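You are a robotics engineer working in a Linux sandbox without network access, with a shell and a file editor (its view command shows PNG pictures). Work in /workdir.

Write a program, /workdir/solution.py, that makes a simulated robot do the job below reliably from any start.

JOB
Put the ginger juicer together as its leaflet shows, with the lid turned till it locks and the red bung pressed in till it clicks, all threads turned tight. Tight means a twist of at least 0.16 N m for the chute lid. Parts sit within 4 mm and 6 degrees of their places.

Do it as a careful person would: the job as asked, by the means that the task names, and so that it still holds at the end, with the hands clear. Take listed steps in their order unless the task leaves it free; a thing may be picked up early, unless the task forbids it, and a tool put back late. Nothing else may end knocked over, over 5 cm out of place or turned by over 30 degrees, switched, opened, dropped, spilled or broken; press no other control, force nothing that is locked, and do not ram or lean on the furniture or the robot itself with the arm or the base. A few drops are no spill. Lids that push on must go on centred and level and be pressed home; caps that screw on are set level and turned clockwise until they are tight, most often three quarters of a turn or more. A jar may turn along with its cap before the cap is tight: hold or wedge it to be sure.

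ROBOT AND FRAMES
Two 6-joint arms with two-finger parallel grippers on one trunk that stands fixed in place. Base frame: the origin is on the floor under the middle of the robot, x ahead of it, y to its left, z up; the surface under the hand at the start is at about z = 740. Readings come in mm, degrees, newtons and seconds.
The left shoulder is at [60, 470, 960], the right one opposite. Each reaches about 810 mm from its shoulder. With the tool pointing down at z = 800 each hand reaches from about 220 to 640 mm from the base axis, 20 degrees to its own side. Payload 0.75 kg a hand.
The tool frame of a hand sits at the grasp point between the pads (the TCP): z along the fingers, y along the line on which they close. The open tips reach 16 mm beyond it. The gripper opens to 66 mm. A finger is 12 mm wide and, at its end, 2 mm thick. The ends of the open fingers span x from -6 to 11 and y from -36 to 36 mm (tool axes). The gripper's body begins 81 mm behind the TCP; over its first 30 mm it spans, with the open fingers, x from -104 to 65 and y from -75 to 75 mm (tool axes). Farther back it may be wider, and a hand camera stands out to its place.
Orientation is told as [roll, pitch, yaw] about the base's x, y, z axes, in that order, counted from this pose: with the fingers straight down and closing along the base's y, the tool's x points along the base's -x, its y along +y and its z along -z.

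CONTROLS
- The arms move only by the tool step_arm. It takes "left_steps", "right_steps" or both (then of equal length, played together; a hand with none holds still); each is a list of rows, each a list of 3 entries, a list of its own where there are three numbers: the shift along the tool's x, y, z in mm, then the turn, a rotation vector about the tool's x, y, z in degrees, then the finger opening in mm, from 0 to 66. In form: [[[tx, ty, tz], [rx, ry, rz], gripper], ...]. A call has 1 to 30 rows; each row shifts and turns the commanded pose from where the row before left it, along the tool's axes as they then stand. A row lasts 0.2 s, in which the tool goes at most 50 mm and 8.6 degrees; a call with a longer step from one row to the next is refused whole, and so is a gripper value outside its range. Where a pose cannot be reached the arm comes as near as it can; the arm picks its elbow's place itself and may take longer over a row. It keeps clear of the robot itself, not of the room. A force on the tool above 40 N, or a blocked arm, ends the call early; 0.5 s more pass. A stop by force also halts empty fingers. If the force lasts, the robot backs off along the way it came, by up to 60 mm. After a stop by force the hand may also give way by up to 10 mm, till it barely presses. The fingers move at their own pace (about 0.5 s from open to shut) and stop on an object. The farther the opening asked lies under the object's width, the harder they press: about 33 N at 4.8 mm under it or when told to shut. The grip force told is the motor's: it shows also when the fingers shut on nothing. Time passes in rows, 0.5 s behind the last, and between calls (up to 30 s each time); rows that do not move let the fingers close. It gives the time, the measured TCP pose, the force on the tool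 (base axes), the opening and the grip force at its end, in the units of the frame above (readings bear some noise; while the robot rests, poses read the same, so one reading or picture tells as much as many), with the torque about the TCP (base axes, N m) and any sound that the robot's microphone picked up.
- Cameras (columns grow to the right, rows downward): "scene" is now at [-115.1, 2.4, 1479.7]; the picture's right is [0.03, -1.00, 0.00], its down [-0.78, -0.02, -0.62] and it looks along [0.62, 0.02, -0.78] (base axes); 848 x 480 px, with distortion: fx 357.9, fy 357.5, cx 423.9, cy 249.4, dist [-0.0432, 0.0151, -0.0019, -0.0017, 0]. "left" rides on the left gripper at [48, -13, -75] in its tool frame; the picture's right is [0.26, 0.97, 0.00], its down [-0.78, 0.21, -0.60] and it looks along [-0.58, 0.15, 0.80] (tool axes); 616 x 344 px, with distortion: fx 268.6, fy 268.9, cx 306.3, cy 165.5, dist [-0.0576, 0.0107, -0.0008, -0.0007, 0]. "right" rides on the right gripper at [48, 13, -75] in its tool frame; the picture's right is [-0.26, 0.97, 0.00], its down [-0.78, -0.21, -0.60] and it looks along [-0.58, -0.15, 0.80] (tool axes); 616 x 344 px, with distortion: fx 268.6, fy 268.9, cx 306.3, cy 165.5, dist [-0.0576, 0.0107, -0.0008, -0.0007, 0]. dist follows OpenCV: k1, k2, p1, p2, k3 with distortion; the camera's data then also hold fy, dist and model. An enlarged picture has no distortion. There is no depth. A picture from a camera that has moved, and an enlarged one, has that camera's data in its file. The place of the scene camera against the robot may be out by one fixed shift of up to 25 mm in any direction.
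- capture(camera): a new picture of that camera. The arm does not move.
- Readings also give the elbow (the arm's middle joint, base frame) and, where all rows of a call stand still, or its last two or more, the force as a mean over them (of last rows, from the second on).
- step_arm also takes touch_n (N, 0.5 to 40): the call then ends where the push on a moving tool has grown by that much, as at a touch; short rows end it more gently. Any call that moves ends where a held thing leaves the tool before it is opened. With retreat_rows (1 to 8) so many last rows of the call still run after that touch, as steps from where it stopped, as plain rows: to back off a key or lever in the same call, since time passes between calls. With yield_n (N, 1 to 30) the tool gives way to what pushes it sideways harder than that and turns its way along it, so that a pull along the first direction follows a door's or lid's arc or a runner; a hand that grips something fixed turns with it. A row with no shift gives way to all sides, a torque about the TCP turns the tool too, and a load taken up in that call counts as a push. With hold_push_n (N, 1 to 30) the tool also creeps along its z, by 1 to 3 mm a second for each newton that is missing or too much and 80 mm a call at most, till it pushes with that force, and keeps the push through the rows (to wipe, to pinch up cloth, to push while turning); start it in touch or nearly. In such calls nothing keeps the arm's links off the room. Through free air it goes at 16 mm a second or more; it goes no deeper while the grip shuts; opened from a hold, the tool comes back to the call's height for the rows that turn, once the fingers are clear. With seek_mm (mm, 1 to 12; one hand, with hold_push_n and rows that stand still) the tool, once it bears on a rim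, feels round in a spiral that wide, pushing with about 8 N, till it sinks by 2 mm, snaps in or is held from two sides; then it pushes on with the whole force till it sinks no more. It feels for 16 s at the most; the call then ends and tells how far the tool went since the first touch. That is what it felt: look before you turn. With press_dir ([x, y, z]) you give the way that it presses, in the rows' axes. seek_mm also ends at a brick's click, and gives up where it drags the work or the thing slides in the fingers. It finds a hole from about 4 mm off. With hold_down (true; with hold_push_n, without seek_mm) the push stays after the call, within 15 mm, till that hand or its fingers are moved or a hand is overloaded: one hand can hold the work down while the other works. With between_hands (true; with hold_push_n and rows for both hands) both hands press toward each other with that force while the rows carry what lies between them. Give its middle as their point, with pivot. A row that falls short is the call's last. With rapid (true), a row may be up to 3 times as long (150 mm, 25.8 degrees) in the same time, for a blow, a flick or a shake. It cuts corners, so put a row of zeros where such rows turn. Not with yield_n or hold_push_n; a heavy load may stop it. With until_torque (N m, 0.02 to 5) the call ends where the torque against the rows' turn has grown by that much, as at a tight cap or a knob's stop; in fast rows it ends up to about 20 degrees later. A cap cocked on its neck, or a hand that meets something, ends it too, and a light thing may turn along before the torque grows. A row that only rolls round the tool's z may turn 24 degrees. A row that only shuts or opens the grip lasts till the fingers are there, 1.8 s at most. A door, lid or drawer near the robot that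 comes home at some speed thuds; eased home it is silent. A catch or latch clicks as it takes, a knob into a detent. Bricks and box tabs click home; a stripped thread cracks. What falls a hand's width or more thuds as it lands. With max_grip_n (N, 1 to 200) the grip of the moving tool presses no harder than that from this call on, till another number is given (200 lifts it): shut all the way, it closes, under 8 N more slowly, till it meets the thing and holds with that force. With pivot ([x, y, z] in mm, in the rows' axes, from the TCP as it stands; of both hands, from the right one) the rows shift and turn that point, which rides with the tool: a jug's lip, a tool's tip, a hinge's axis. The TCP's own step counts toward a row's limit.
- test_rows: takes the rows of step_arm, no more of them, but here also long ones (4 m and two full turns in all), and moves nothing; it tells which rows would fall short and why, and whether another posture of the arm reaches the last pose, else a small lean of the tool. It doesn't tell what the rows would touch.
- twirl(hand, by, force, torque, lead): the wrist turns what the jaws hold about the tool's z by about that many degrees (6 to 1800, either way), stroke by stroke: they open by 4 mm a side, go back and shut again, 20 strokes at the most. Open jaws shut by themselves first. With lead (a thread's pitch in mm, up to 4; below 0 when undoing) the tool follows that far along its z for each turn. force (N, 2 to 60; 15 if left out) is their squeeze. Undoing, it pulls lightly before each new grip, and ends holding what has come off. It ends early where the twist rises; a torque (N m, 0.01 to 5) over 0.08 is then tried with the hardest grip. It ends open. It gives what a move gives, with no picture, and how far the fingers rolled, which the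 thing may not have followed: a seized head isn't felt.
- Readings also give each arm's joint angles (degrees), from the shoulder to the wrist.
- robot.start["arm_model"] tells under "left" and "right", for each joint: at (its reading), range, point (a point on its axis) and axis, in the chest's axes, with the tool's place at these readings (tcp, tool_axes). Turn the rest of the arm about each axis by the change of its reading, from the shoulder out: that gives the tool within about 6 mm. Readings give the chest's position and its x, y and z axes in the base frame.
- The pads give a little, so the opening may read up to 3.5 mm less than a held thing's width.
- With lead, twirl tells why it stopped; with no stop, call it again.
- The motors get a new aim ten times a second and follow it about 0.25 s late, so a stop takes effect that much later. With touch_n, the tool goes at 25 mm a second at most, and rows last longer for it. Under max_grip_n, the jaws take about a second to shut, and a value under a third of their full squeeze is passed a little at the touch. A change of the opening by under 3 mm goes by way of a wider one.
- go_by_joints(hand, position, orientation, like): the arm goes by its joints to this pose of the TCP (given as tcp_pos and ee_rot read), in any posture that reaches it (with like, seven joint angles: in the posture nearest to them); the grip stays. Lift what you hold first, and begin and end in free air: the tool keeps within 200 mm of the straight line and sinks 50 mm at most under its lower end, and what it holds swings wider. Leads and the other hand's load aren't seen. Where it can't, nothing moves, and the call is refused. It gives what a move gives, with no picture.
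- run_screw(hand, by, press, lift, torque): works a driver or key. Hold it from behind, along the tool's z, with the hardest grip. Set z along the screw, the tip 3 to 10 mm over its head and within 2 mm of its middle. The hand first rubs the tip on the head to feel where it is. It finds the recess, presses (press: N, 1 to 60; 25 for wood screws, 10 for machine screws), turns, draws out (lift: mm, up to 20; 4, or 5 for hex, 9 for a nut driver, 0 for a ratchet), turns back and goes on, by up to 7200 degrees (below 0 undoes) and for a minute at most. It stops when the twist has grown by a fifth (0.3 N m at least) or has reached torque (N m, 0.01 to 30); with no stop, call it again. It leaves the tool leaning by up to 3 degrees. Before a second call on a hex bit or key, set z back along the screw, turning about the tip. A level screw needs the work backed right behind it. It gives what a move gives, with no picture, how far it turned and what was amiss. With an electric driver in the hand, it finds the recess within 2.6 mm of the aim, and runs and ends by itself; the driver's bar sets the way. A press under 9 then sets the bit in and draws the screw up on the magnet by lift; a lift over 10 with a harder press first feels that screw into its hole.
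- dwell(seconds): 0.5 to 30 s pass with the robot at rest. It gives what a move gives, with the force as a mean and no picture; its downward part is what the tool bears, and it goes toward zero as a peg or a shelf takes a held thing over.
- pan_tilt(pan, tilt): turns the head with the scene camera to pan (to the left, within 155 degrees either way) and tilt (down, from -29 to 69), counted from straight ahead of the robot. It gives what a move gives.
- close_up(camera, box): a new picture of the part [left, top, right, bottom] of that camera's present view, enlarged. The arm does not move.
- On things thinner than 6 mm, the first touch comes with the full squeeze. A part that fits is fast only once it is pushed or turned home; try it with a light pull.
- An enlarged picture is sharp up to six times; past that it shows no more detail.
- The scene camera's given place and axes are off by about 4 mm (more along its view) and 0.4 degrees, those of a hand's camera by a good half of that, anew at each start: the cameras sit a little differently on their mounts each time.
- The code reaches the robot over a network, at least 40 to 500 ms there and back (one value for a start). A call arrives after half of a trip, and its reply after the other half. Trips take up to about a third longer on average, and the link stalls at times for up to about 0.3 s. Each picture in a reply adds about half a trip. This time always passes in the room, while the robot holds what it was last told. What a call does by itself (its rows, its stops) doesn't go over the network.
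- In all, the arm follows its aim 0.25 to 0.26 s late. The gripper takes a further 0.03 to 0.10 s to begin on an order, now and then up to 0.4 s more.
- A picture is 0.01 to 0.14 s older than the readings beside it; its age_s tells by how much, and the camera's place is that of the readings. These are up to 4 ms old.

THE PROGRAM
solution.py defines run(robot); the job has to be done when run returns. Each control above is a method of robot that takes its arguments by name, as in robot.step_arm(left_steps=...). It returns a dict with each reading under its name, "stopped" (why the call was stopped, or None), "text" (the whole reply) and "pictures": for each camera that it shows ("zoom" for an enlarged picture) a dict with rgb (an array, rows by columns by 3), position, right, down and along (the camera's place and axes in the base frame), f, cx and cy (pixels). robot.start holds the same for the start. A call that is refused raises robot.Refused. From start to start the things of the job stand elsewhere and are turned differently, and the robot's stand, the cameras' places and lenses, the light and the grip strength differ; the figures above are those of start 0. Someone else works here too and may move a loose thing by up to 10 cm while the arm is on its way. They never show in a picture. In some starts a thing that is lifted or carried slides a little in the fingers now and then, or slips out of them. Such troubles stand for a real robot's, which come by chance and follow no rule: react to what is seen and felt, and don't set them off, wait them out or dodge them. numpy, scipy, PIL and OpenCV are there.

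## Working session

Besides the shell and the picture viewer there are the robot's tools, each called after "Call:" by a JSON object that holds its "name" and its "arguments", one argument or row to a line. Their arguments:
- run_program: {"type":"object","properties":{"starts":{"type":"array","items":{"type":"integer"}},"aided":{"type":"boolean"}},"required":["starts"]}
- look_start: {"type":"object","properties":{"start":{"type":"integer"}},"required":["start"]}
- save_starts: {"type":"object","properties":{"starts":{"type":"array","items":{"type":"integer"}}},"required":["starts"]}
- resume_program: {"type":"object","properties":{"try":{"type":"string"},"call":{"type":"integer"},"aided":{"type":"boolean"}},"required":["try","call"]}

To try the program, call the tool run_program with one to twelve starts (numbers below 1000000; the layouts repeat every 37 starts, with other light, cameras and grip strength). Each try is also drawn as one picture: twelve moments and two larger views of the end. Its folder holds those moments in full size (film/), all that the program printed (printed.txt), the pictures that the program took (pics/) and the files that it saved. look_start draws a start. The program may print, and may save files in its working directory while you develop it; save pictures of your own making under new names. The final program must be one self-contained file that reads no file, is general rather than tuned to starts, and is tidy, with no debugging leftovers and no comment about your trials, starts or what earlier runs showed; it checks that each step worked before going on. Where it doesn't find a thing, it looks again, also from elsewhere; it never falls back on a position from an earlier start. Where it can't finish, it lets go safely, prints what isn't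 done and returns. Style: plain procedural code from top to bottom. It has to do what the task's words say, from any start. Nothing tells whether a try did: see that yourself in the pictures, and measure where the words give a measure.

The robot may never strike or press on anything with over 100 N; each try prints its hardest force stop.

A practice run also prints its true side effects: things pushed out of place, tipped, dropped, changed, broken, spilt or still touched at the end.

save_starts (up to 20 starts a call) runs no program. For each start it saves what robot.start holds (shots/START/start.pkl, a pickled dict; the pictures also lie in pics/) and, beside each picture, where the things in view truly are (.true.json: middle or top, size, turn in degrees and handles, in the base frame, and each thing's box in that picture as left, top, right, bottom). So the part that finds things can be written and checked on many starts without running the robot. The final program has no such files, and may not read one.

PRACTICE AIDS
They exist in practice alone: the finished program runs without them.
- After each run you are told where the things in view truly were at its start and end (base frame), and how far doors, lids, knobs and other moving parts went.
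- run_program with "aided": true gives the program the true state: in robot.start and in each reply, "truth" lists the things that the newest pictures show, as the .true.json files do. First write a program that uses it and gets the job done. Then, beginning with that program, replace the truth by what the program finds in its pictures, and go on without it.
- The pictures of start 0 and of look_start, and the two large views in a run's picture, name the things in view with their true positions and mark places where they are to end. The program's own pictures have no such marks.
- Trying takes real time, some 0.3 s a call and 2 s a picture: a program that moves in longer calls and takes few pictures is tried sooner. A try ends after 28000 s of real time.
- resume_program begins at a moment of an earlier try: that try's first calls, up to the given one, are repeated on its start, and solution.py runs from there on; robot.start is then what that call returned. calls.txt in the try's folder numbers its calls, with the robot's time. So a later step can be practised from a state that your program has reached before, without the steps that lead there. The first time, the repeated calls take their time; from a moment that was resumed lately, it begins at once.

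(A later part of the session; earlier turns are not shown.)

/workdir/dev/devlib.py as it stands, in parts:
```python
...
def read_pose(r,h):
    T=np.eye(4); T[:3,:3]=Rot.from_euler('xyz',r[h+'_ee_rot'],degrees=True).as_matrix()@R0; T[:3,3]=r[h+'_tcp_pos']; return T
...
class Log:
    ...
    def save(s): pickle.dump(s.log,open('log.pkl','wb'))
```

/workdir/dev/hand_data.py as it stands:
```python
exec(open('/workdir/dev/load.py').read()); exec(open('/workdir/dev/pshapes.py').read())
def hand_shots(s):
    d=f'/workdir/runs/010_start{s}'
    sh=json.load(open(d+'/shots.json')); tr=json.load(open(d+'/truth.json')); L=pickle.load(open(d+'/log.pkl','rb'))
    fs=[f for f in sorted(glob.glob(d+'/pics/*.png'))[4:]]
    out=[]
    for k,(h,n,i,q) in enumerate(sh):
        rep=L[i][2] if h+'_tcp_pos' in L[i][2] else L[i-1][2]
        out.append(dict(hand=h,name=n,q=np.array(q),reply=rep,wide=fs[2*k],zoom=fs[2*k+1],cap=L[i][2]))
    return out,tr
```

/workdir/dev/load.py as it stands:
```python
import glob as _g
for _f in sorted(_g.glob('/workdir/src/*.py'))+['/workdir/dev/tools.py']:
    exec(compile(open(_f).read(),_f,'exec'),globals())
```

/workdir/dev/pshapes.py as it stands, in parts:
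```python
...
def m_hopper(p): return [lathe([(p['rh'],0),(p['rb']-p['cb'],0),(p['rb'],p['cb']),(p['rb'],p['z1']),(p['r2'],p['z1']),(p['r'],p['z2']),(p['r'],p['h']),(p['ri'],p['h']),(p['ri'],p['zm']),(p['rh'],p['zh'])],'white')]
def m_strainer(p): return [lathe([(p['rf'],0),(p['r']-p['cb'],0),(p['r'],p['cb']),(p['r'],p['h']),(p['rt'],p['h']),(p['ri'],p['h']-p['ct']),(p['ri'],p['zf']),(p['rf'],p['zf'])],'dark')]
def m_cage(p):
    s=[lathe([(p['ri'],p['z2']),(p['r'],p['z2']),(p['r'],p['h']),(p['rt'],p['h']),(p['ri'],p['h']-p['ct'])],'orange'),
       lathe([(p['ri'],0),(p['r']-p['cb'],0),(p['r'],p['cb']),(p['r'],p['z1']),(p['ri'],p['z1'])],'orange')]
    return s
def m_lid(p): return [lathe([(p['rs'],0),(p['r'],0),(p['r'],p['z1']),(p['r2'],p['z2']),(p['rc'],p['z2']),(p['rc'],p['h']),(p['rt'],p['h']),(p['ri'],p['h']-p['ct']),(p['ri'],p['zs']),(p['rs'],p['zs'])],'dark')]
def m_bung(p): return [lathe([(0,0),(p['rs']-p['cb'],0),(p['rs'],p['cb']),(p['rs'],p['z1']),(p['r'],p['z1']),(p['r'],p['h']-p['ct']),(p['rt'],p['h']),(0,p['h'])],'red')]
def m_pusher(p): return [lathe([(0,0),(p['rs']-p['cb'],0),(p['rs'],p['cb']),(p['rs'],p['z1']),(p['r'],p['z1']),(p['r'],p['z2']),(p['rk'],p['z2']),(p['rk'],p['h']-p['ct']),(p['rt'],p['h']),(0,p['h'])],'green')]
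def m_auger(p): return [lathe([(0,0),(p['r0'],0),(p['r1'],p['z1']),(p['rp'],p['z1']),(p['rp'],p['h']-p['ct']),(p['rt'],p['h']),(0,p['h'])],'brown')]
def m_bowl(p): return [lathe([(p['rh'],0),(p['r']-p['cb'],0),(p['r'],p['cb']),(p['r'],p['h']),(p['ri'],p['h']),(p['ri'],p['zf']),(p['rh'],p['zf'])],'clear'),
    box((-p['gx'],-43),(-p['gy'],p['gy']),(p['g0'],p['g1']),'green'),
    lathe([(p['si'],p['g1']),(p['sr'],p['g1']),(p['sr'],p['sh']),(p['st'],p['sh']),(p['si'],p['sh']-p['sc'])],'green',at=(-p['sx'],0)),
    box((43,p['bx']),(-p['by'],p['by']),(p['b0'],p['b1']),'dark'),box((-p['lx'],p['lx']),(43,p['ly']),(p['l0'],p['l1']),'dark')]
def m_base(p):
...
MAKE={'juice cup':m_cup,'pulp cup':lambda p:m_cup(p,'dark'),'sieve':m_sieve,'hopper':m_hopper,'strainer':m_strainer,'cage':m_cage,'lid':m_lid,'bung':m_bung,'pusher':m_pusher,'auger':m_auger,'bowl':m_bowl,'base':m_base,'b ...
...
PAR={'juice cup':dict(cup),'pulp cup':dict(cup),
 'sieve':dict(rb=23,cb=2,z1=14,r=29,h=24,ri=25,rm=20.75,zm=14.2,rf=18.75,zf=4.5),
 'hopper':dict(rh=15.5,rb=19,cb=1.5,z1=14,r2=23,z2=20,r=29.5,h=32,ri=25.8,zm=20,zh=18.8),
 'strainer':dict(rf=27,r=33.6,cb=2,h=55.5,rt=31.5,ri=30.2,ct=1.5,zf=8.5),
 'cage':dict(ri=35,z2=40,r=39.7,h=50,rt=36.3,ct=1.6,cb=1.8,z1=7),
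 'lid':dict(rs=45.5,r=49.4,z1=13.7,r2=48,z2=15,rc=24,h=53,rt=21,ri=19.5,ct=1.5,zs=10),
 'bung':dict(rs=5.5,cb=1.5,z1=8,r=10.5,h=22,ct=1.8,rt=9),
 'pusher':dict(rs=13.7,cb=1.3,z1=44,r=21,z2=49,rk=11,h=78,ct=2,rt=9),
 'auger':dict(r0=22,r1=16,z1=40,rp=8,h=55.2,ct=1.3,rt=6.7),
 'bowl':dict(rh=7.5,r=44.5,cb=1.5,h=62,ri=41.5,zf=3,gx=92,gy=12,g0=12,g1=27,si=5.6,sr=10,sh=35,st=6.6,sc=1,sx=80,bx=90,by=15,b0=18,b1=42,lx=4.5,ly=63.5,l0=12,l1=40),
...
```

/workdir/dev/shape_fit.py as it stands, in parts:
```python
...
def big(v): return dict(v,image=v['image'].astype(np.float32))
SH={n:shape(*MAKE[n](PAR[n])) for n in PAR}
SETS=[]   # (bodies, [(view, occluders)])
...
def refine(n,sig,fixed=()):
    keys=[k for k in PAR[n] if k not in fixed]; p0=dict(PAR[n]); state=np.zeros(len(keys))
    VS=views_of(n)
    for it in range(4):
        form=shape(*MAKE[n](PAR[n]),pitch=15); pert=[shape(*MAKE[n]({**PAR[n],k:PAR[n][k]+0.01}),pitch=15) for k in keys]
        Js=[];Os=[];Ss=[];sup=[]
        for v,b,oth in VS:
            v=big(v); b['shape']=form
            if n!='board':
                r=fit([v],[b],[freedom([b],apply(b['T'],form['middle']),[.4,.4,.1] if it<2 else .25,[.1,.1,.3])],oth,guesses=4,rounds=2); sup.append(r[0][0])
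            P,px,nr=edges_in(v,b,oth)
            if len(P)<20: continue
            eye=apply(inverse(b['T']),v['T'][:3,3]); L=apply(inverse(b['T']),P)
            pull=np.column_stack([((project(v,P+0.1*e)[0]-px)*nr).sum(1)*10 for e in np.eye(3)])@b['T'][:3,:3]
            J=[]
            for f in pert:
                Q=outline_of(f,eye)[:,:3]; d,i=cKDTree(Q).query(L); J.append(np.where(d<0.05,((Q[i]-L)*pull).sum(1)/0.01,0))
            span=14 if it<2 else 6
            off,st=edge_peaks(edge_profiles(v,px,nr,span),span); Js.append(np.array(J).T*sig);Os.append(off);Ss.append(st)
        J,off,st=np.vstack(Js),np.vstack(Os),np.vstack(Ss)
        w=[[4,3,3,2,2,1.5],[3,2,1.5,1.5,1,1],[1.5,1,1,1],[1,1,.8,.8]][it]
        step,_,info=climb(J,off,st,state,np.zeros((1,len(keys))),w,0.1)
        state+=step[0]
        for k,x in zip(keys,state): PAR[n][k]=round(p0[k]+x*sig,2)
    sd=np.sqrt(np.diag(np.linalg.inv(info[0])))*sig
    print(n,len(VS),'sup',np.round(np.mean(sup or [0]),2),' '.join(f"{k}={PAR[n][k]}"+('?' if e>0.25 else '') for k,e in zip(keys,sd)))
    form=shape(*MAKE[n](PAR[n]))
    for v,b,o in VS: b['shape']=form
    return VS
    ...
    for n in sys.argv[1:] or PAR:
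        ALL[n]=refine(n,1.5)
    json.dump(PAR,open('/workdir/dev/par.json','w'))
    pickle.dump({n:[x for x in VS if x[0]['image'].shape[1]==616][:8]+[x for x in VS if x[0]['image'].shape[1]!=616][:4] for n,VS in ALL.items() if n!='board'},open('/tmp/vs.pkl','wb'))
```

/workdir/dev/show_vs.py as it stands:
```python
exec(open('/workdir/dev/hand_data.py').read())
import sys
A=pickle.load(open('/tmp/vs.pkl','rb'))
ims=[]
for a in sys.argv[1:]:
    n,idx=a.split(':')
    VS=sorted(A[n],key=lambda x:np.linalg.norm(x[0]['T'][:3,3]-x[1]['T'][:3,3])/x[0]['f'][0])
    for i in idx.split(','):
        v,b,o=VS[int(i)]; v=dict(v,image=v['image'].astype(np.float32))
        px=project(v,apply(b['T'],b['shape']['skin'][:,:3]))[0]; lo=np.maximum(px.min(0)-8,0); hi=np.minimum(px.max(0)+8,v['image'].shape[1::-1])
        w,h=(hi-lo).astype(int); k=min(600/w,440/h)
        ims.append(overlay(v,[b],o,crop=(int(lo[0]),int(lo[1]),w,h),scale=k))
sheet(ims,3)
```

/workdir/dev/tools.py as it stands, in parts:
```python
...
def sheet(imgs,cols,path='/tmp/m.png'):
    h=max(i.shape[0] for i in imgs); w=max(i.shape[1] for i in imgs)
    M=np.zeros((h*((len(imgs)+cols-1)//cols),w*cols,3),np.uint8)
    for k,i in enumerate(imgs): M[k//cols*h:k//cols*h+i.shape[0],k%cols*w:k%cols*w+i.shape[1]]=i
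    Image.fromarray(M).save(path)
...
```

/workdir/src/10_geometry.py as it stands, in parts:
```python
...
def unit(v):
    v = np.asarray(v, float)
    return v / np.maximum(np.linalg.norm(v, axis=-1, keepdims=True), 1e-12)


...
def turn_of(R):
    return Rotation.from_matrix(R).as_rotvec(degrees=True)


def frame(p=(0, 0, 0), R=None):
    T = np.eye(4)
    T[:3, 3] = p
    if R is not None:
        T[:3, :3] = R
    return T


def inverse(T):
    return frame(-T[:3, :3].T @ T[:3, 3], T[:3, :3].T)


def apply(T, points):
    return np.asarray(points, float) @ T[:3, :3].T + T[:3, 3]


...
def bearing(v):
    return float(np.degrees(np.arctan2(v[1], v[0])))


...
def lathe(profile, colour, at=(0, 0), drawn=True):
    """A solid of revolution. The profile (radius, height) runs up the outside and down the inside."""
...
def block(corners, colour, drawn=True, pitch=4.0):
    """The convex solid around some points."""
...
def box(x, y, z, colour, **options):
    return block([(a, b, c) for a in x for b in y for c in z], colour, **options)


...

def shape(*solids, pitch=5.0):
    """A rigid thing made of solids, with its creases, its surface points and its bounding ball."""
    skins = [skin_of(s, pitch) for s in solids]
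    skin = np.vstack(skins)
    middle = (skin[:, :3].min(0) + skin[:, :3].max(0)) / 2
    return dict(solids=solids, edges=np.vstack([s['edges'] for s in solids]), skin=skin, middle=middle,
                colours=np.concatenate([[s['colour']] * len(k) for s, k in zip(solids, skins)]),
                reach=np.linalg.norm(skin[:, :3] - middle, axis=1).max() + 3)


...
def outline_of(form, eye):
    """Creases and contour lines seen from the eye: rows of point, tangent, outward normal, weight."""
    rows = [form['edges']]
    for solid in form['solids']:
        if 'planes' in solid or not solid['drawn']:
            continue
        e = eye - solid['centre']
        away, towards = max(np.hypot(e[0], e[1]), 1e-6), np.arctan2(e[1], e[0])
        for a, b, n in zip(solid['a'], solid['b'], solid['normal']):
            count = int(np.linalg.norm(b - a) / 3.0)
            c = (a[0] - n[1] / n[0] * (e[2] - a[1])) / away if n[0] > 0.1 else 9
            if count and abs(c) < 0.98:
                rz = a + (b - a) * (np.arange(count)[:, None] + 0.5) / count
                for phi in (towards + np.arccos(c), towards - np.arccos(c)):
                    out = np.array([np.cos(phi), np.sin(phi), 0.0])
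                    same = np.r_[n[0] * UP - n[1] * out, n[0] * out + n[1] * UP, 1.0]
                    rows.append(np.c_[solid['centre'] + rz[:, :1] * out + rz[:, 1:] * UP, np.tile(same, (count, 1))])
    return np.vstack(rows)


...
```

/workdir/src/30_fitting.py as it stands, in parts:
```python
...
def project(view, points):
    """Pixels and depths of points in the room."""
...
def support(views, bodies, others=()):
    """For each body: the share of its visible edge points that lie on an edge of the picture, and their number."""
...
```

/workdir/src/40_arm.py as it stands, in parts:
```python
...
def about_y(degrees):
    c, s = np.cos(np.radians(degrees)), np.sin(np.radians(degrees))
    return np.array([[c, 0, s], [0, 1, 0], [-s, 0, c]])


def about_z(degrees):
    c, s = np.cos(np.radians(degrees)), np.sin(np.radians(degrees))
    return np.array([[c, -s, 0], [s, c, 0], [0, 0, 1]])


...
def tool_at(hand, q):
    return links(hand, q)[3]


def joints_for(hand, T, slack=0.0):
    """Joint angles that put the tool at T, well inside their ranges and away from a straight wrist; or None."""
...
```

View /tmp/m.png

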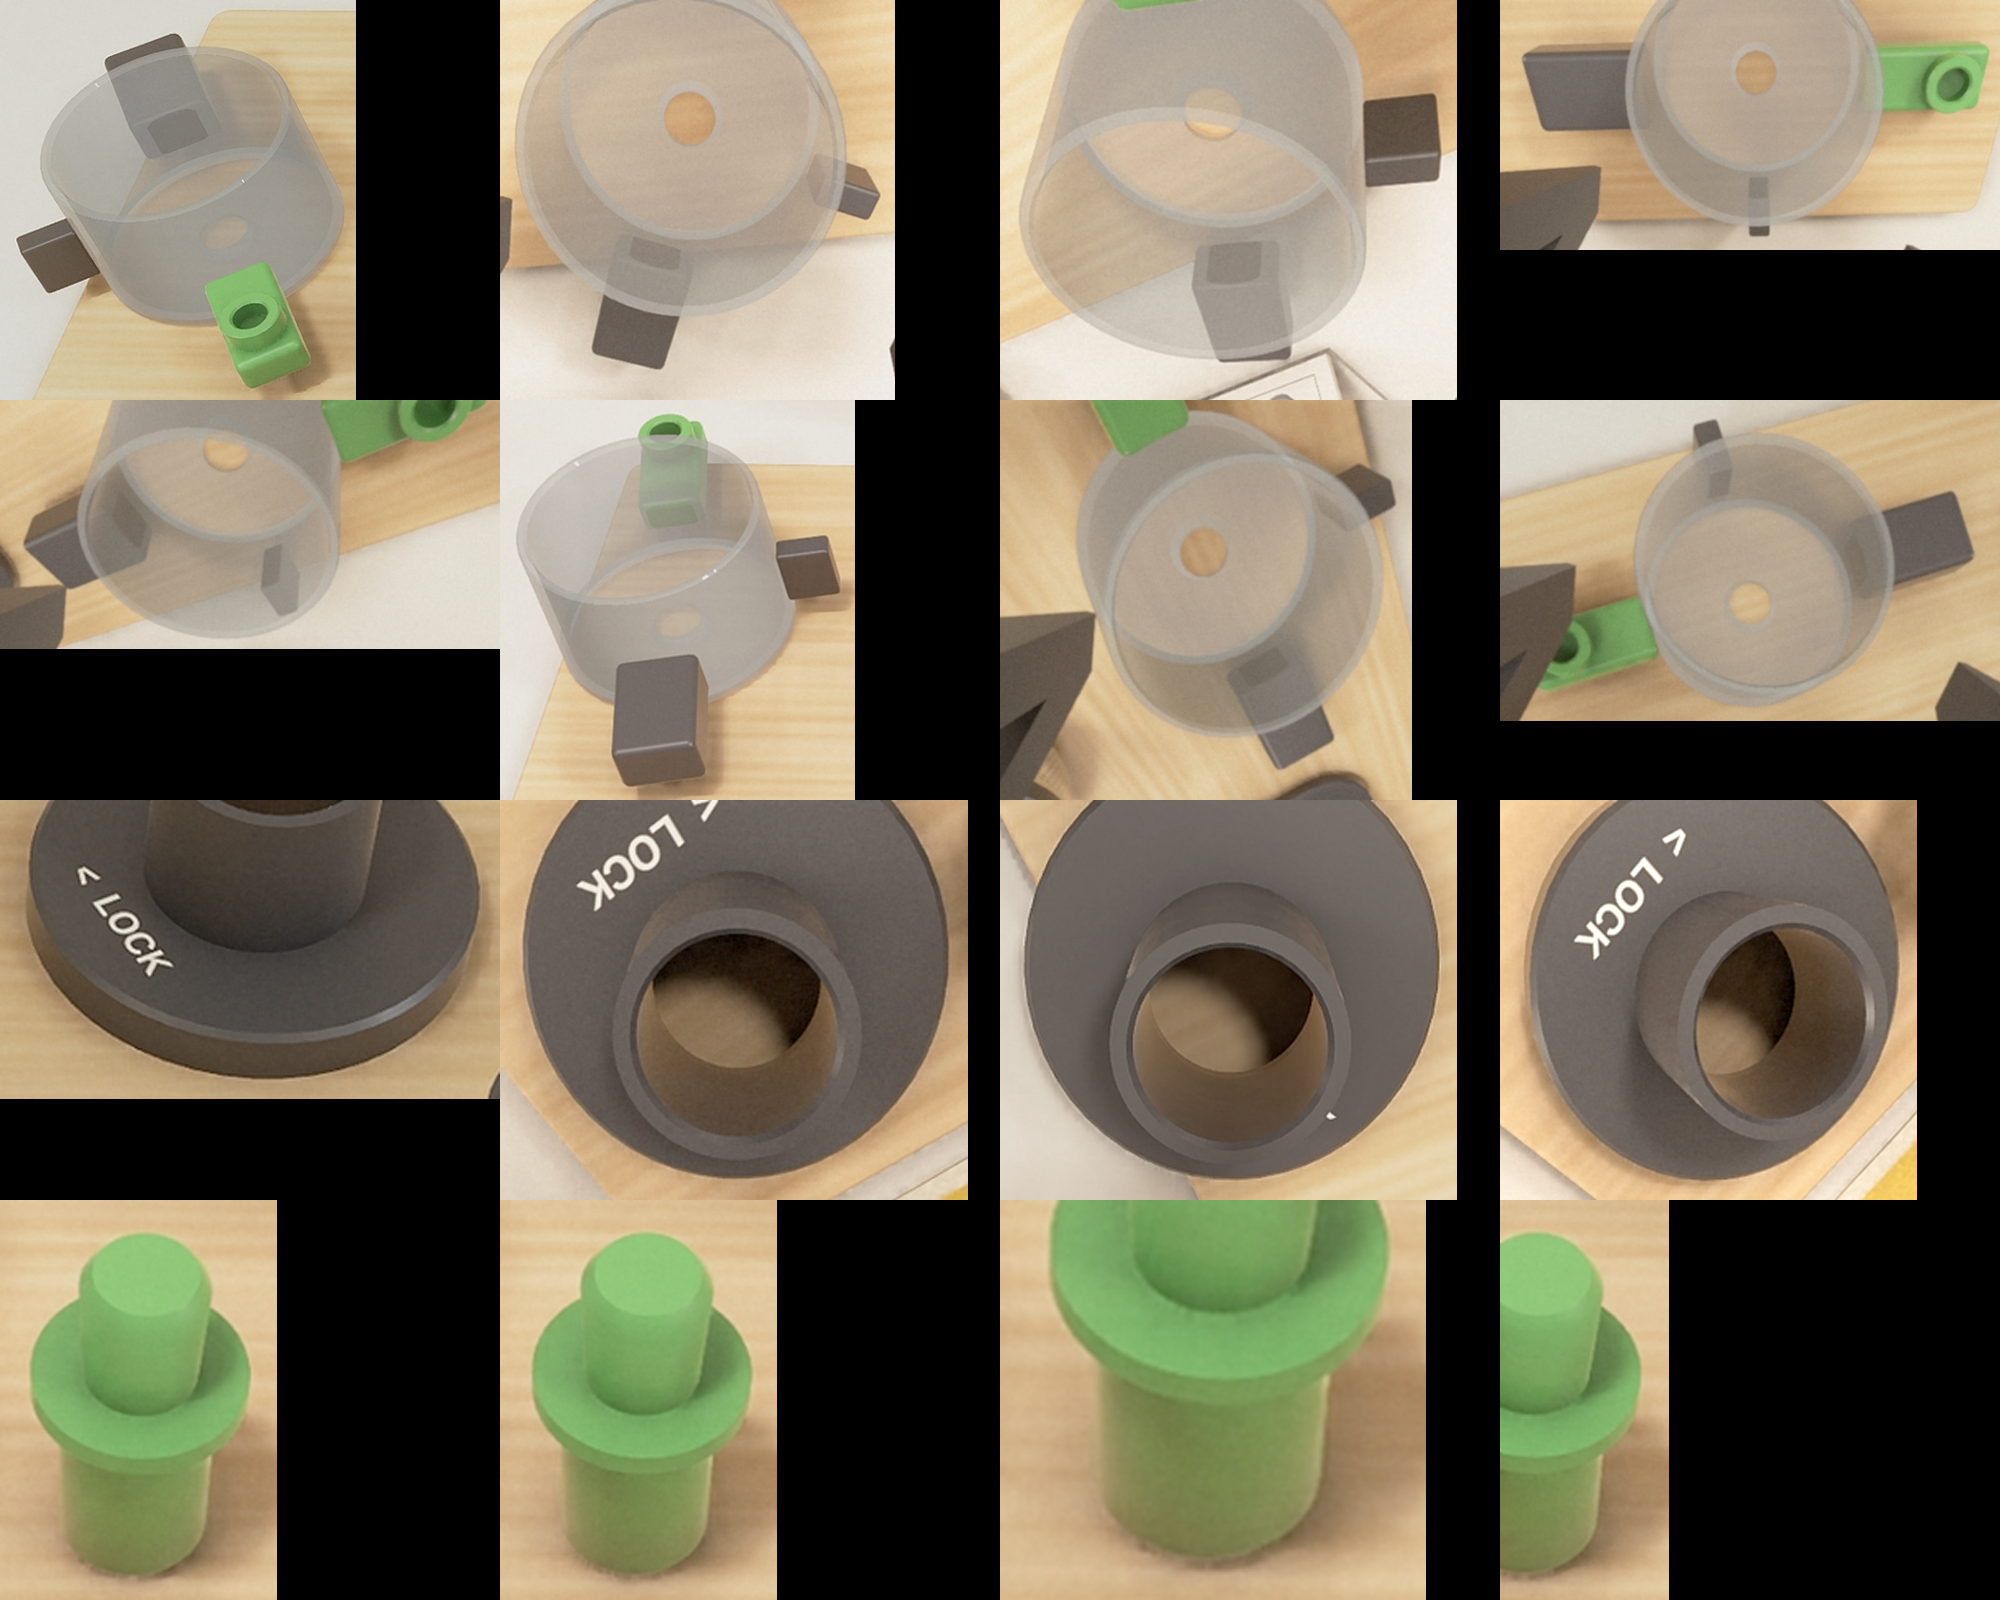

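```bash
cd /workdir; python3 - <<'E'
import re,json
s=open('src/10_geometry.py').read()
s=s.replace('''def shape(*solids, pitch=5.0):
    """A rigid thing made of solids, with its creases, its surface points and its bounding ball."""''','''def shape(*solids, pitch=5.0, cord=None):
    """A rigid thing made of solids and perhaps a round cord (path, radius), with creases, surface points and bounding ball."""''')
s=s.replace("skin=skin, middle=middle,\n","skin=skin, middle=middle, cord=cord,\n")
s=s.replace('''    rows = [form['edges']]
    for solid in form['solids']:
        if 'planes' in solid or not solid['drawn']:''','''    rows = [form['edges']]
    if form['cord']:
        path, radius = form['cord']
        along = unit(np.gradient(path, axis=0))
        out = unit(np.cross(along, path - eye))
        rows += [np.c_[path + s * radius * out, along, s * out, np.ones(len(path))] for s in (-1, 1)]
    for solid in form['solids']:
        if 'planes' in solid or not solid['drawn']:''')
open('src/10_geometry.py','w').write(s)
s=open('dev/pshapes.py').read()
s=re.sub(r"def m_strainer.*\n",'''def m_strainer(p): return [lathe([(p['ri'],p['z2']),(p['r'],p['z2']),(p['r'],p['h']),(p['rt'],p['h']),(p['ri'],p['h']-p['ct'])],'dark'),
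   lathe([(p['mi'],p['z1']),(p['mr'],p['z1']),(p['mr'],p['z2']),(p['mi'],p['z2'])],'steel',drawn=False),
   lathe([(p['rf'],0),(p['rb']-p['cb'],0),(p['rb'],p['cz']),(p['rb'],p['z1']),(p['ri2'],p['z1'])],'dark')]
''',s)
s=s.replace("""'orange')]
    return s""","""'orange')]
    for a in range(4): s.append(block([about_z(p['a0']+90*a)@[x,y,z] for x in (p['x0'],p['x1']) for y in (-p['w'],p['w']) for z in (p['z1'],p['z2'])],'orange'))
    return s""")
s=re.sub(r"def m_pusher.*\n","def m_pusher(p): return [lathe([(0,0),(p['rs']-p['cb'],0),(p['rs'],p['cb']),(p['rs'],p['z1']),(p['r'],p['z1']),(p['r'],p['z2']),(p['rk'],p['z2']),(p['rk2'],p['h']-p['ct']),(p['rt'],p['h']),(0,p['h'])],'green')]\n",s)
s=re.sub(r"def m_auger.*\n","""def m_auger(p): return [lathe([(0,0),(p['r0'],0),(p['r0'],p['z0']),(p['r1'],p['z1']),(0,p['z1'])],'brown'),lathe([(0,p['z1']),(p['rp'],p['z1']),(p['rp'],p['h']-p['ct']),(p['rt'],p['h']),(0,p['h'])],'steel')]
def cord_of(p):
    s=np.linspace(0,1,90); a=np.radians(10*p['a0']+(10*p['a1']-10*p['a0'])*s); r=p['c0']+(p['c1']-p['c0'])*s
    return np.c_[r*np.cos(a),r*np.sin(a),p['h0']+(p['h1']-p['h0'])*s],p['cr']
def mk(n,p,**k): return shape(*MAKE[n](p),cord=cord_of(p) if n=='auger' else None,**k)
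""",s)
s=s.replace("box((-p['gx'],-43),(-p['gy'],p['gy']),(p['g0'],p['g1']),'green')","block([(x,y,z) for y in (-p['gy'],p['gy']) for x,z in ((-p['gx'],p['g0']),(-p['gx2'],p['g1']),(-43,p['g2']),(-43,p['g3']))],'green')")
s=s.replace("box((43,p['bx']),(-p['by'],p['by']),(p['b0'],p['b1']),'dark')","block([(x,y,z) for y in (-p['by'],p['by']) for x,z in ((p['bx'],p['b0']),(p['bx2'],p['b1']),(43,p['b2']),(43,p['b3']))],'dark')")
s=s.replace("'strainer':dict(rf=27,r=33.6,cb=2,h=55.5,rt=31.5,ri=30.2,ct=1.5,zf=8.5)","'strainer':dict(rf=30.2,r=33.6,cb=2,cz=2,rb=33.6,h=55.5,rt=31.5,ri=30.2,ri2=30.2,ct=1.5,z1=8,z2=45,mi=30.3,mr=33.6)")
s=s.replace("cb=1.8,z1=7)","cb=1.8,z1=7,a0=0,x0=35.5,x1=39,w=4)")
s=s.replace("rk=11,h=78,ct=2,rt=9)","rk=11,rk2=12,h=78,ct=4,rt=9.5)")
s=s.replace("rt=6.7),","rt=6.7,z0=1,a0=0,a1=80,c0=22,c1=16,h0=5,h1=37,cr=3.2),")
s=s.replace("gx=92,","gx=92,gx2=92,g2=12,g3=25,bx2=90,b2=14,b3=38,")
open('dev/pshapes.py','w').write(s)
P=json.load(open('dev/par.json'))
for n in('strainer','pusher','auger'): P.pop(n)
P['bowl'].update(b1=35)
json.dump(P,open('dev/par.json','w'))
s=open('dev/shape_fit.py').read()
s=s.replace("shape(*MAKE[n](PAR[n]))","mk(n,PAR[n])").replace("shape(*MAKE[n](PAR[n]),pitch=15)","mk(n,PAR[n],pitch=15)").replace("shape(*MAKE[n]({**PAR[n],k:PAR[n][k]+0.01}),pitch=15)","mk(n,{**PAR[n],k:PAR[n][k]+0.01},pitch=15)")
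open('dev/shape_fit.py','w').write(s)
E
cat > /tmp/a.py <<'E'
exec(open('/workdir/dev/hand_data.py').read())
A=pickle.load(open('/tmp/vs.pkl','rb'))
def ev(n,p):
    f=mk(n,p,pitch=15); t=0;c=0
    for v,b,o in A[n][:9]:
        for x in o: x['shape'].setdefault('cord',None)
        s,k=support([dict(v,image=v['image'].astype(np.float32))],[dict(b,shape=f)],o)[0]; t+=s*k;c+=k
    return t/c
print([(a,round(ev('cage',{**PAR['cage'],'a0':a}),2)) for a in range(0,90,15)])
for sg in (1,-1):
  for L in (72,80,90):
    print(sg,L,[round(ev('auger',{**PAR['auger'],'a0':a,'a1':a+sg*L}),2) for a in range(0,36,3)])
E
python3 /tmp/a.py
```

```text
[(0, 0.9), (15, 0.83), (30, 0.82), (45, 0.82), (60, 0.82), (75, 0.83)]
1 72 [0.65, 0.65, 0.66, 0.65, 0.63, 0.63, 0.64, 0.67, 0.67, 0.66, 0.64, 0.65]
1 80 [0.66, 0.65, 0.65, 0.63, 0.64, 0.64, 0.68, 0.66, 0.65, 0.65, 0.63, 0.66]
1 90 [0.66, 0.65, 0.66, 0.65, 0.67, 0.68, 0.66, 0.65, 0.64, 0.63, 0.64, 0.66]
-1 72 [0.64, 0.65, 0.65, 0.66, 0.66, 0.67, 0.67, 0.66, 0.64, 0.64, 0.63, 0.64]
-1 80 [0.64, 0.65, 0.65, 0.64, 0.65, 0.65, 0.66, 0.67, 0.66, 0.65, 0.64, 0.65]
-1 90 [0.65, 0.66, 0.66, 0.66, 0.65, 0.65, 0.66, 0.66, 0.65, 0.65, 0.65, 0.65]
```

```bash
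cd /workdir; cat > /tmp/a.py <<'E'
exec(open('/workdir/dev/hand_data.py').read())
A=pickle.load(open('/tmp/vs.pkl','rb'))
n='auger'
VS=sorted(A[n],key=lambda x:np.linalg.norm(x[0]['T'][:3,3]-x[1]['T'][:3,3])/x[0]['f'][0])
ims=[]
for v,b,o in VS[:4]:
    v=dict(v,image=v['image'].astype(np.float32))
    # unwrap on cone r=23.5-0.15z
    ph=np.radians(np.arange(0,360,0.5)); z=np.arange(44,-3,-0.2)
    PH,Z=np.meshgrid(ph,z); R=23.0-0.15*Z
    P=np.c_[(R*np.cos(PH)).ravel(),(R*np.sin(PH)).ravel(),Z.ravel()]
    px=project(v,apply(b['T'],P))[0].astype(np.float32).reshape(*Z.shape,2)
    im=cv2.remap(v['image'],px,None,cv2.INTER_LINEAR)
    e=apply(inverse(b['T']),v['T'][:3,3]); vis=((e[0]-P[:,0])*np.cos(PH).ravel()+(e[1]-P[:,1])*np.sin(PH).ravel()+0.15*(e[2]-P[:,2])>0).reshape(Z.shape)
    im=(255*(im/255)**0.7*vis[...,None]).astype(np.uint8); print(e)
    for a in range(0,360,90): im[:,2*a]=255
    for zz in range(0,41,10): im[int((44-zz)*5),::4]=255
    ims.append(im)
sheet(ims,2)
E
python3 /tmp/a.py
```

```text
[-660.56  184.59  738.17]
[384.35 368.73 731.79]
[384.39 368.74 731.75]
[-25.57 -57.07 240.58]
```

View /tmp/m.png

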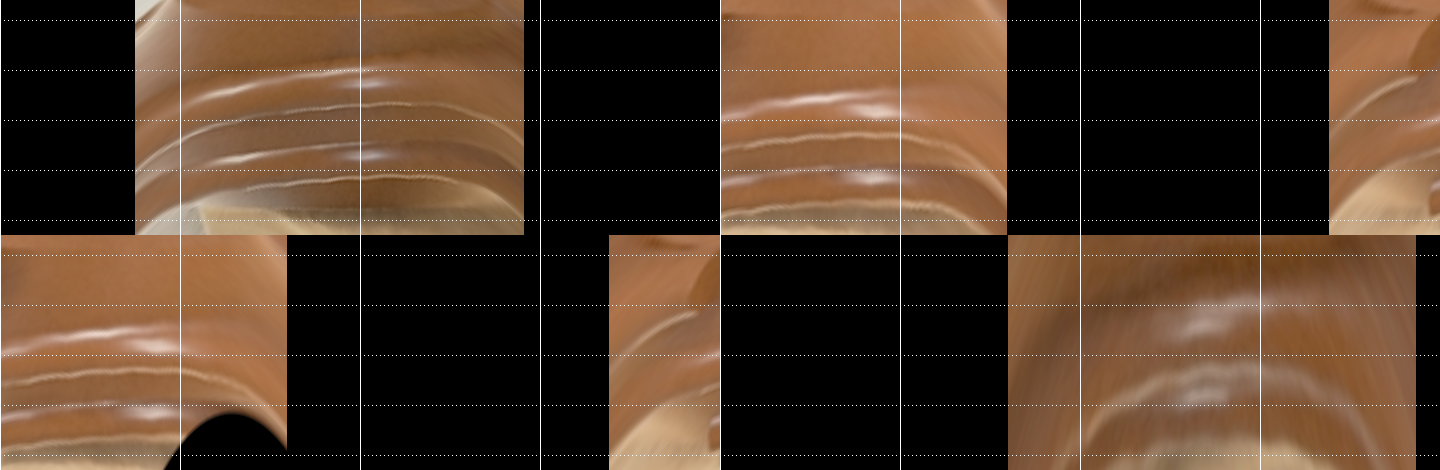

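```bash
cd /workdir; sed -i "s/a0=0,a1=80,c0=22,c1=16,h0=5,h1=37,cr=3.2/a0=0,a1=72,c0=21.8,c1=16.8,h0=7,h1=37,cr=3.2/" dev/pshapes.py; sed -i "s/ALL\[n\]=refine(n,1.5)/ALL[n]=refine(n,1.5,('a0','a1'))/" dev/shape_fit.py; time python3 dev/shape_fit.py auger strainer cage pusher bowl lid sieve hopper bung && python3 dev/show_vs.py auger:0,1,3 strainer:1,2 pusher:0 bowl:0,4,5
```

```text
auger 13 sup 0.78 r0=24.15 r1=16.04 z1=40.04 rp=7.91 h=53.88 ct=1.3? rt=8.06 z0=1.08? c0=21.2? c1=17.93? h0=7.35 h1=36.57 cr=4.71?
strainer 23 sup 0.91 rf=29.63? r=33.66 cb=0.85? cz=3.03? rb=32.18 h=55.61 rt=31.31 ri=30.4 ri2=26.56 ct=1.57 z1=8.62 z2=44.67 mi=30.3? mr=33.6?
cage 16 sup 0.88 ri=34.97 z2=39.94 r=39.76 h=49.27 rt=34.79 ct=1.57? cb=2.76 z1=6.7 x0=35.79 x1=38.97 w=3.88
pusher 28 sup 0.85 rs=14.19 cb=1.66 z1=43.93 r=20.94 z2=48.93 rk=11.0 rk2=12.53 h=77.98 ct=5.04 rt=10.08
bowl 16 sup 0.74 rh=8.84 r=44.55 cb=1.94 h=61.23 ri=40.91 zf=5.3 gx=90.89? gx2=91.2? g2=13.9? g3=23.93? bx2=88.99 b2=14.42 b3=32.3 gy=11.74 g0=12.87? g1=25.94 si=6.92 sr=10.38 sh=33.72 st=6.07 sc=0.17? sx=77.19 bx=89.3? by=14.53 b0=13.5? b1=31.26 lx=4.62 ly=63.65 l0=12.63? l1=35.73
lid 17 sup 0.91 rs=45.5? r=49.01 z1=12.58 r2=49.16 z2=13.02 rc=24.3 h=53.47 rt=20.96 ri=19.81 ct=1.62 zs=10.62?
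sieve 27 sup 0.97 rb=21.19? cb=1.63? z1=13.96 r=29.12 h=24.11 ri=24.89 rm=20.75? zm=14.2? rf=18.9 zf=4.15
hopper 20 sup 0.96 rh=15.7 rb=18.78? cb=1.3? z1=14.0? r2=23.0? z2=19.86 r=29.52 h=32.03 ri=25.85 zm=20.16 zh=18.4
bung 30 sup 0.85 rs=5.5? cb=1.5? z1=8.18 r=10.41 h=22.27 ct=1.9 rt=9.18
real	0m25.056s
user	0m25.231s
sys	0m0.304s
```

View /tmp/m.png

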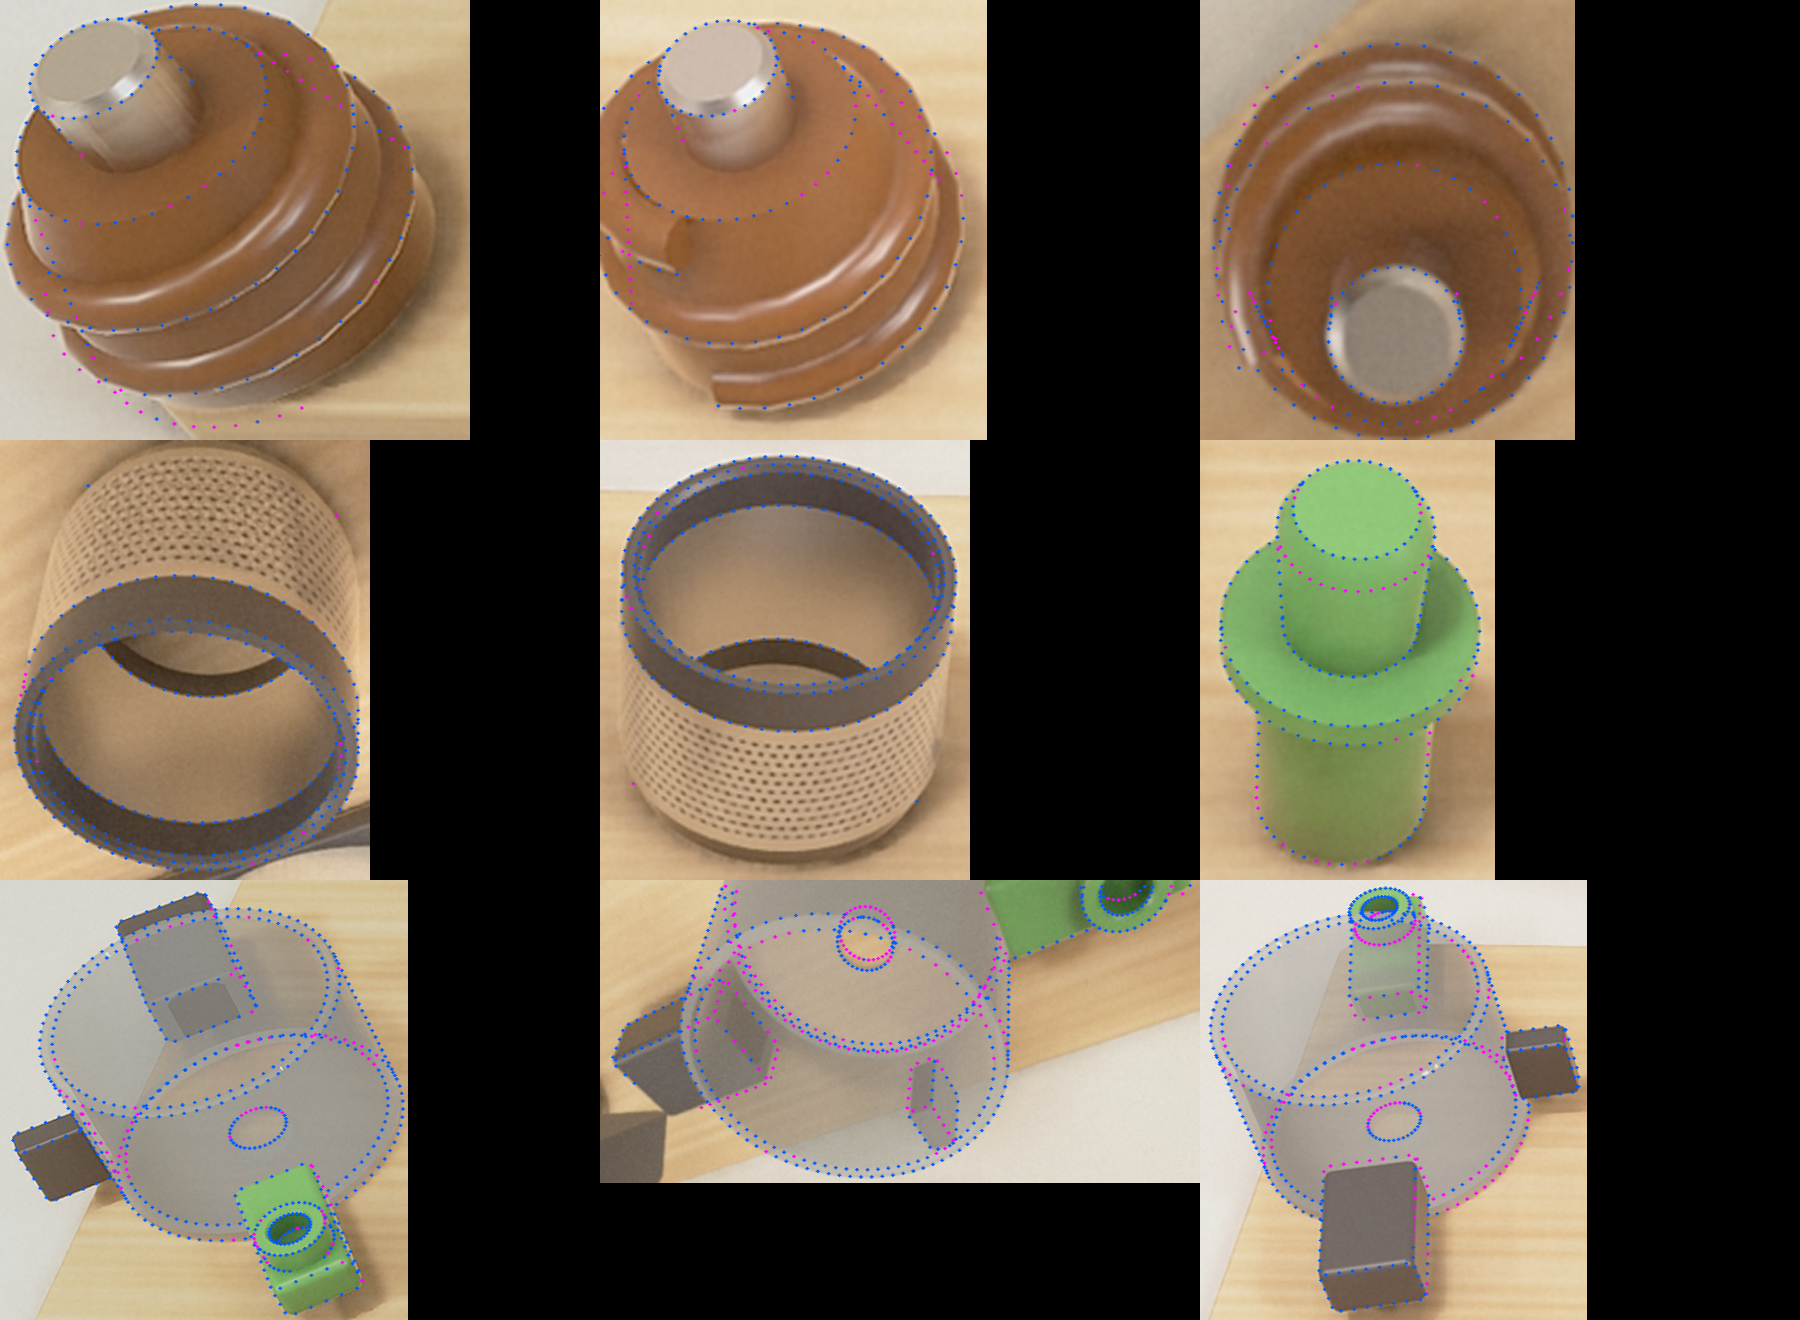

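```bash
cd /workdir; cat > solution.py <<'E'
import sys; sys.path.insert(0,'/workdir/dev')
exec(open('/workdir/dev/load.py').read())
from devlib import Log, rpy
def run(robot):
    robot=Log(robot)
    Q={}; data=[]
    def go(h,q,w=66,still=0,**k):
        for n in range(1,200):
            P=[tool_at(h,Q[h]+(q-Q[h])*i/n) for i in range(n+1)]
            D=[inverse(a)@b for a,b in zip(P,P[1:])]
            if max(np.linalg.norm(d[:3,3]) for d in D)<40 and max(np.linalg.norm(turn_of(d[:3,:3])) for d in D)<7.5: break
        R=[[d[:3,3].tolist(),turn_of(d[:3,:3]).tolist(),w] for d in D]+[[[0,0,0],[0,0,0],w]]*still
        Q[h]=q
        while R:
            r=robot.step_arm(**{h+'_steps':R[:30]},**k); R=R[30:]
            if r['stopped']: print('STOP',r['stopped'])
        data.append((h,q.copy(),joints_for(h,read_pose(r,h),30),r[h+'_joint angles'],r[h+'_ft_force'],r[h+'_ft_torque']))
        return r
    rng=np.random.default_rng(1)
    for h,s in (('left',1),('right',-1)):
        P=frame([250,s*400,1100],TOOL_DOWN)
        r=robot.go_by_joints(hand=h,position=P[:3,3].tolist(),orientation=[0,0,0]); print(r['text'][:300]); Q[h]=joints_for(h,P)
        print(Q[h],joints_for(h,read_pose(r,h)))
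    for h,s in (('left',1),('right',-1)):
        for k in range(7):
            while True:
                p=np.array([rng.uniform(300,560),s*rng.uniform(50,400),rng.uniform(980,1040)])
                R=about_z(bearing(p-SHOULDER[h])+rng.uniform(-40,40))@about_y(-rng.uniform(0,45))@TOOL_DOWN@about_z(rng.choice([0,180]))
                q=joints_for(h,frame(p,R),-4)
                if q is not None: break
            go(h,q)
            r=robot.dwell(seconds=1); data.append((h,q.copy(),joints_for(h,read_pose(r,h),30),r[h+'_joint angles'],r[h+'_ft_force'],r[h+'_ft_torque']))
            for j in range(9):
                go(h,q+rng.normal(size=6)*np.array([.5,.5,.7,1.5,1.5,1.5]))
        go(h,joints_for(h,frame([250,s*400,1100],TOOL_DOWN)))
    pickle.dump(data,open('data.pkl','wb'))
    robot.save()
E
echo
```

```text
(no output)
```

Call:
{"name": "run_program", "arguments": {
  "starts": [0,3],
  "aided": true
}}

```text
start 0: the program ran to its end; ended at 212 s after 158 calls; force stops 0; side effects: none; picture: runs/011_start0/film.png
truly, at the start (base frame, mm): juicer base middle [476.0, 58.0, 816.0], turned -177.0 degrees; juice cup middle [626.0, -222.0, 788.0], turned 3.0 degrees; froth sieve middle [320.0, -245.0, 764.0], turned 24.0 degrees; pulp cup middle [453.0, -217.0, 788.0], turned 36.0 degrees; juicing bowl middle [563.0, 306.0, 783.0], turned -169.0 degrees; wiper cage middle [353.0, 392.0, 772.0], turned 102.0 degrees; strainer screen middle [565.0, -71.0, 779.0], turned 175.0 degrees; juicer auger middle [359.0, 233.0, 780.0], turned 164.0 degrees; feed hopper middle [334.0, -126.0, 768.0], turned 143.0 degrees; ginger pusher middle [426.0, -60.0, 791.0], turned -14.0 degrees; spout bung middle [357.0, -342.0, 769.0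], turned -91.0 degrees; chute lid middle [450.0, -417.0, 775.0], turned 62.0 degrees; bung holder middle [357.0, -342.0, 759.0], turned -91.0 degrees; juicer prep board middle [479.0, -20.0, 746.0], turned -91.0 degrees
truly, at the end (base frame, mm): juicer base middle [476.0, 58.0, 816.0], turned -177.0 degrees; juice cup middle [626.0, -222.0, 788.0], turned 3.0 degrees; froth sieve middle [320.0, -245.0, 764.0], turned 24.0 degrees; pulp cup middle [453.0, -217.0, 788.0], turned 36.0 degrees; juicing bowl middle [563.0, 306.0, 783.0], turned -169.0 degrees; wiper cage middle [353.0, 392.0, 772.0], turned 102.0 degrees; strainer screen middle [565.0, -71.0, 779.0], turned 175.0 degrees; juicer auger middle [359.0, 233.0, 780.0], turned 164.0 degrees; feed hopper middle [334.0, -126.0, 768.0], turned 143.0 degrees; ginger pusher middle [426.0, -60.0, 791.0], turned -14.0 degrees; spout bung middle [357.0, -342.0, 769.0], turned -91.0 degrees; chute lid middle [450.0, -417.0, 775.0], turned 62.0 degrees; bung holder middle [357.0, -342.0, 759.0], turned -91.0 degrees
time: 1.8
left_tcp_pos: [252.2, 398.6, 1097.9]
left_ee_rot: [0.0, 0.4, -0.1]
left_ft_force: [5.8, -3.4, 3.4]
left_ft_torque: [-0.1, -0.28, -0.02]
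left_width: 66.0
left_finger_force: 0.1
left_joint angles: [20.3, -28.4, 0.0, 109.7, 0.1, 99.1, 20.2]
left_elbow: [-25.0, 501.1, 1251.9]
right_tcp_pos: [3
[-20.22 -29.12 109.8    0.    99.32 -20.22] [-20.25 -28.46 109.76  -0.14  99.08 -20.17]
time: 3.6
left_tcp_pos: [251.9, 398.8, 1097.5]
left_ee_rot: [0.0, 0.5, -0.1]
left_ft_force: [6.1, -2.3, 3.0]
left_ft_torque: [-0.13, -0.23, 0.0]
left_width: 66.0
left_finger_force: 0.1
left_joint angles: [20.3, -28.4, 0.0, 109.8, 0.1, 99.1, 20.2]
left_elbow: [-25.0, 501.1, 1251.9]
right_tcp_pos: [25
[ 20.22 -29.12 109.8    0.    99.32  20.22] [ 20.53 -28.46 109.87  -0.08  98.94  20.51]

start 3: the program ran to its end; ended at 181 s after 158 calls; force stops 0; side effects: none; picture: runs/011_start3/film.png
truly, at the start (base frame, mm): juicer base middle [584.0, 78.0, 816.0], turned 70.0 degrees; juice cup middle [471.0, -243.0, 788.0], turned -24.0 degrees; froth sieve middle [419.0, -112.0, 764.0], turned 70.0 degrees; pulp cup middle [425.0, 83.0, 788.0], turned 175.0 degrees; juicing bowl middle [628.0, 411.0, 783.0], turned -60.0 degrees; wiper cage middle [474.0, 475.0, 774.0], turned 100.0 degrees; strainer screen middle [322.0, 228.0, 779.0], turned 12.0 degrees; juicer auger middle [292.0, 327.0, 773.0], turned 88.0 degrees; feed hopper middle [422.0, 176.0, 768.0], turned -18.0 degrees; ginger pusher middle [335.0, -339.0, 760.0], turned -4.0 degrees; spout bung middle [365.0, -245.0, 769.0], turned -90.0 degrees; chute lid middle [594.0, -299.0, 778.0], turned 104.0 degrees; bung holder middle [365.0, -245.0, 759.0], turned -90.0 degrees; juicer prep board middle [480.0, 80.0, 746.0], turned -90.0 degrees
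truly, at the end (base frame, mm): juicer base middle [584.0, 78.0, 816.0], turned 70.0 degrees; juice cup middle [471.0, -243.0, 788.0], turned -24.0 degrees; froth sieve middle [419.0, -112.0, 764.0], turned 70.0 degrees; pulp cup middle [425.0, 83.0, 788.0], turned 175.0 degrees; juicing bowl middle [628.0, 411.0, 783.0], turned -60.0 degrees; wiper cage middle [474.0, 475.0, 774.0], turned 100.0 degrees; strainer screen middle [322.0, 228.0, 779.0], turned 12.0 degrees; juicer auger middle [292.0, 327.0, 773.0], turned 88.0 degrees; feed hopper middle [422.0, 176.0, 768.0], turned -18.0 degrees; ginger pusher middle [335.0, -339.0, 760.0], turned -4.0 degrees; spout bung middle [365.0, -245.0, 769.0], turned -90.0 degrees; chute lid middle [594.0, -299.0, 778.0], turned 104.0 degrees; bung holder middle [365.0, -245.0, 759.0], turned -90.0 degrees
time: 1.6
left_tcp_pos: [252.6, 398.6, 1098.0]
left_ee_rot: [0.2, 0.5, 0.0]
left_ft_force: [7.1, -2.5, 4.6]
left_ft_torque: [-0.09, -0.3, 0.02]
left_width: 65.9
left_finger_force: 0.0
left_joint angles: [20.4, -28.1, 0.0, 109.5, 0.0, 99.2, 20.4]
left_elbow: [-23.1, 501.2, 1252.9]
right_tcp_pos: [334
[-20.22 -29.12 109.8    0.    99.32 -20.22] [-20.35 -28.28 109.61   0.01  99.21 -20.35]
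time: 3.3
left_tcp_pos: [252.3, 398.8, 1097.6]
left_ee_rot: [0.3, 0.6, 0.0]
left_ft_force: [4.9, -2.7, 3.6]
left_ft_torque: [-0.12, -0.26, 0.0]
left_width: 65.9
left_finger_force: 0.0
left_joint angles: [20.4, -28.2, 0.0, 109.6, 0.0, 99.3, 20.4]
left_elbow: [-24.0, 501.1, 1253.3]
right_tcp_pos: [251
[ 20.22 -29.12 109.8    0.    99.32  20.22] [ 20.36 -28.46 109.74   0.18  99.19  20.49]
```

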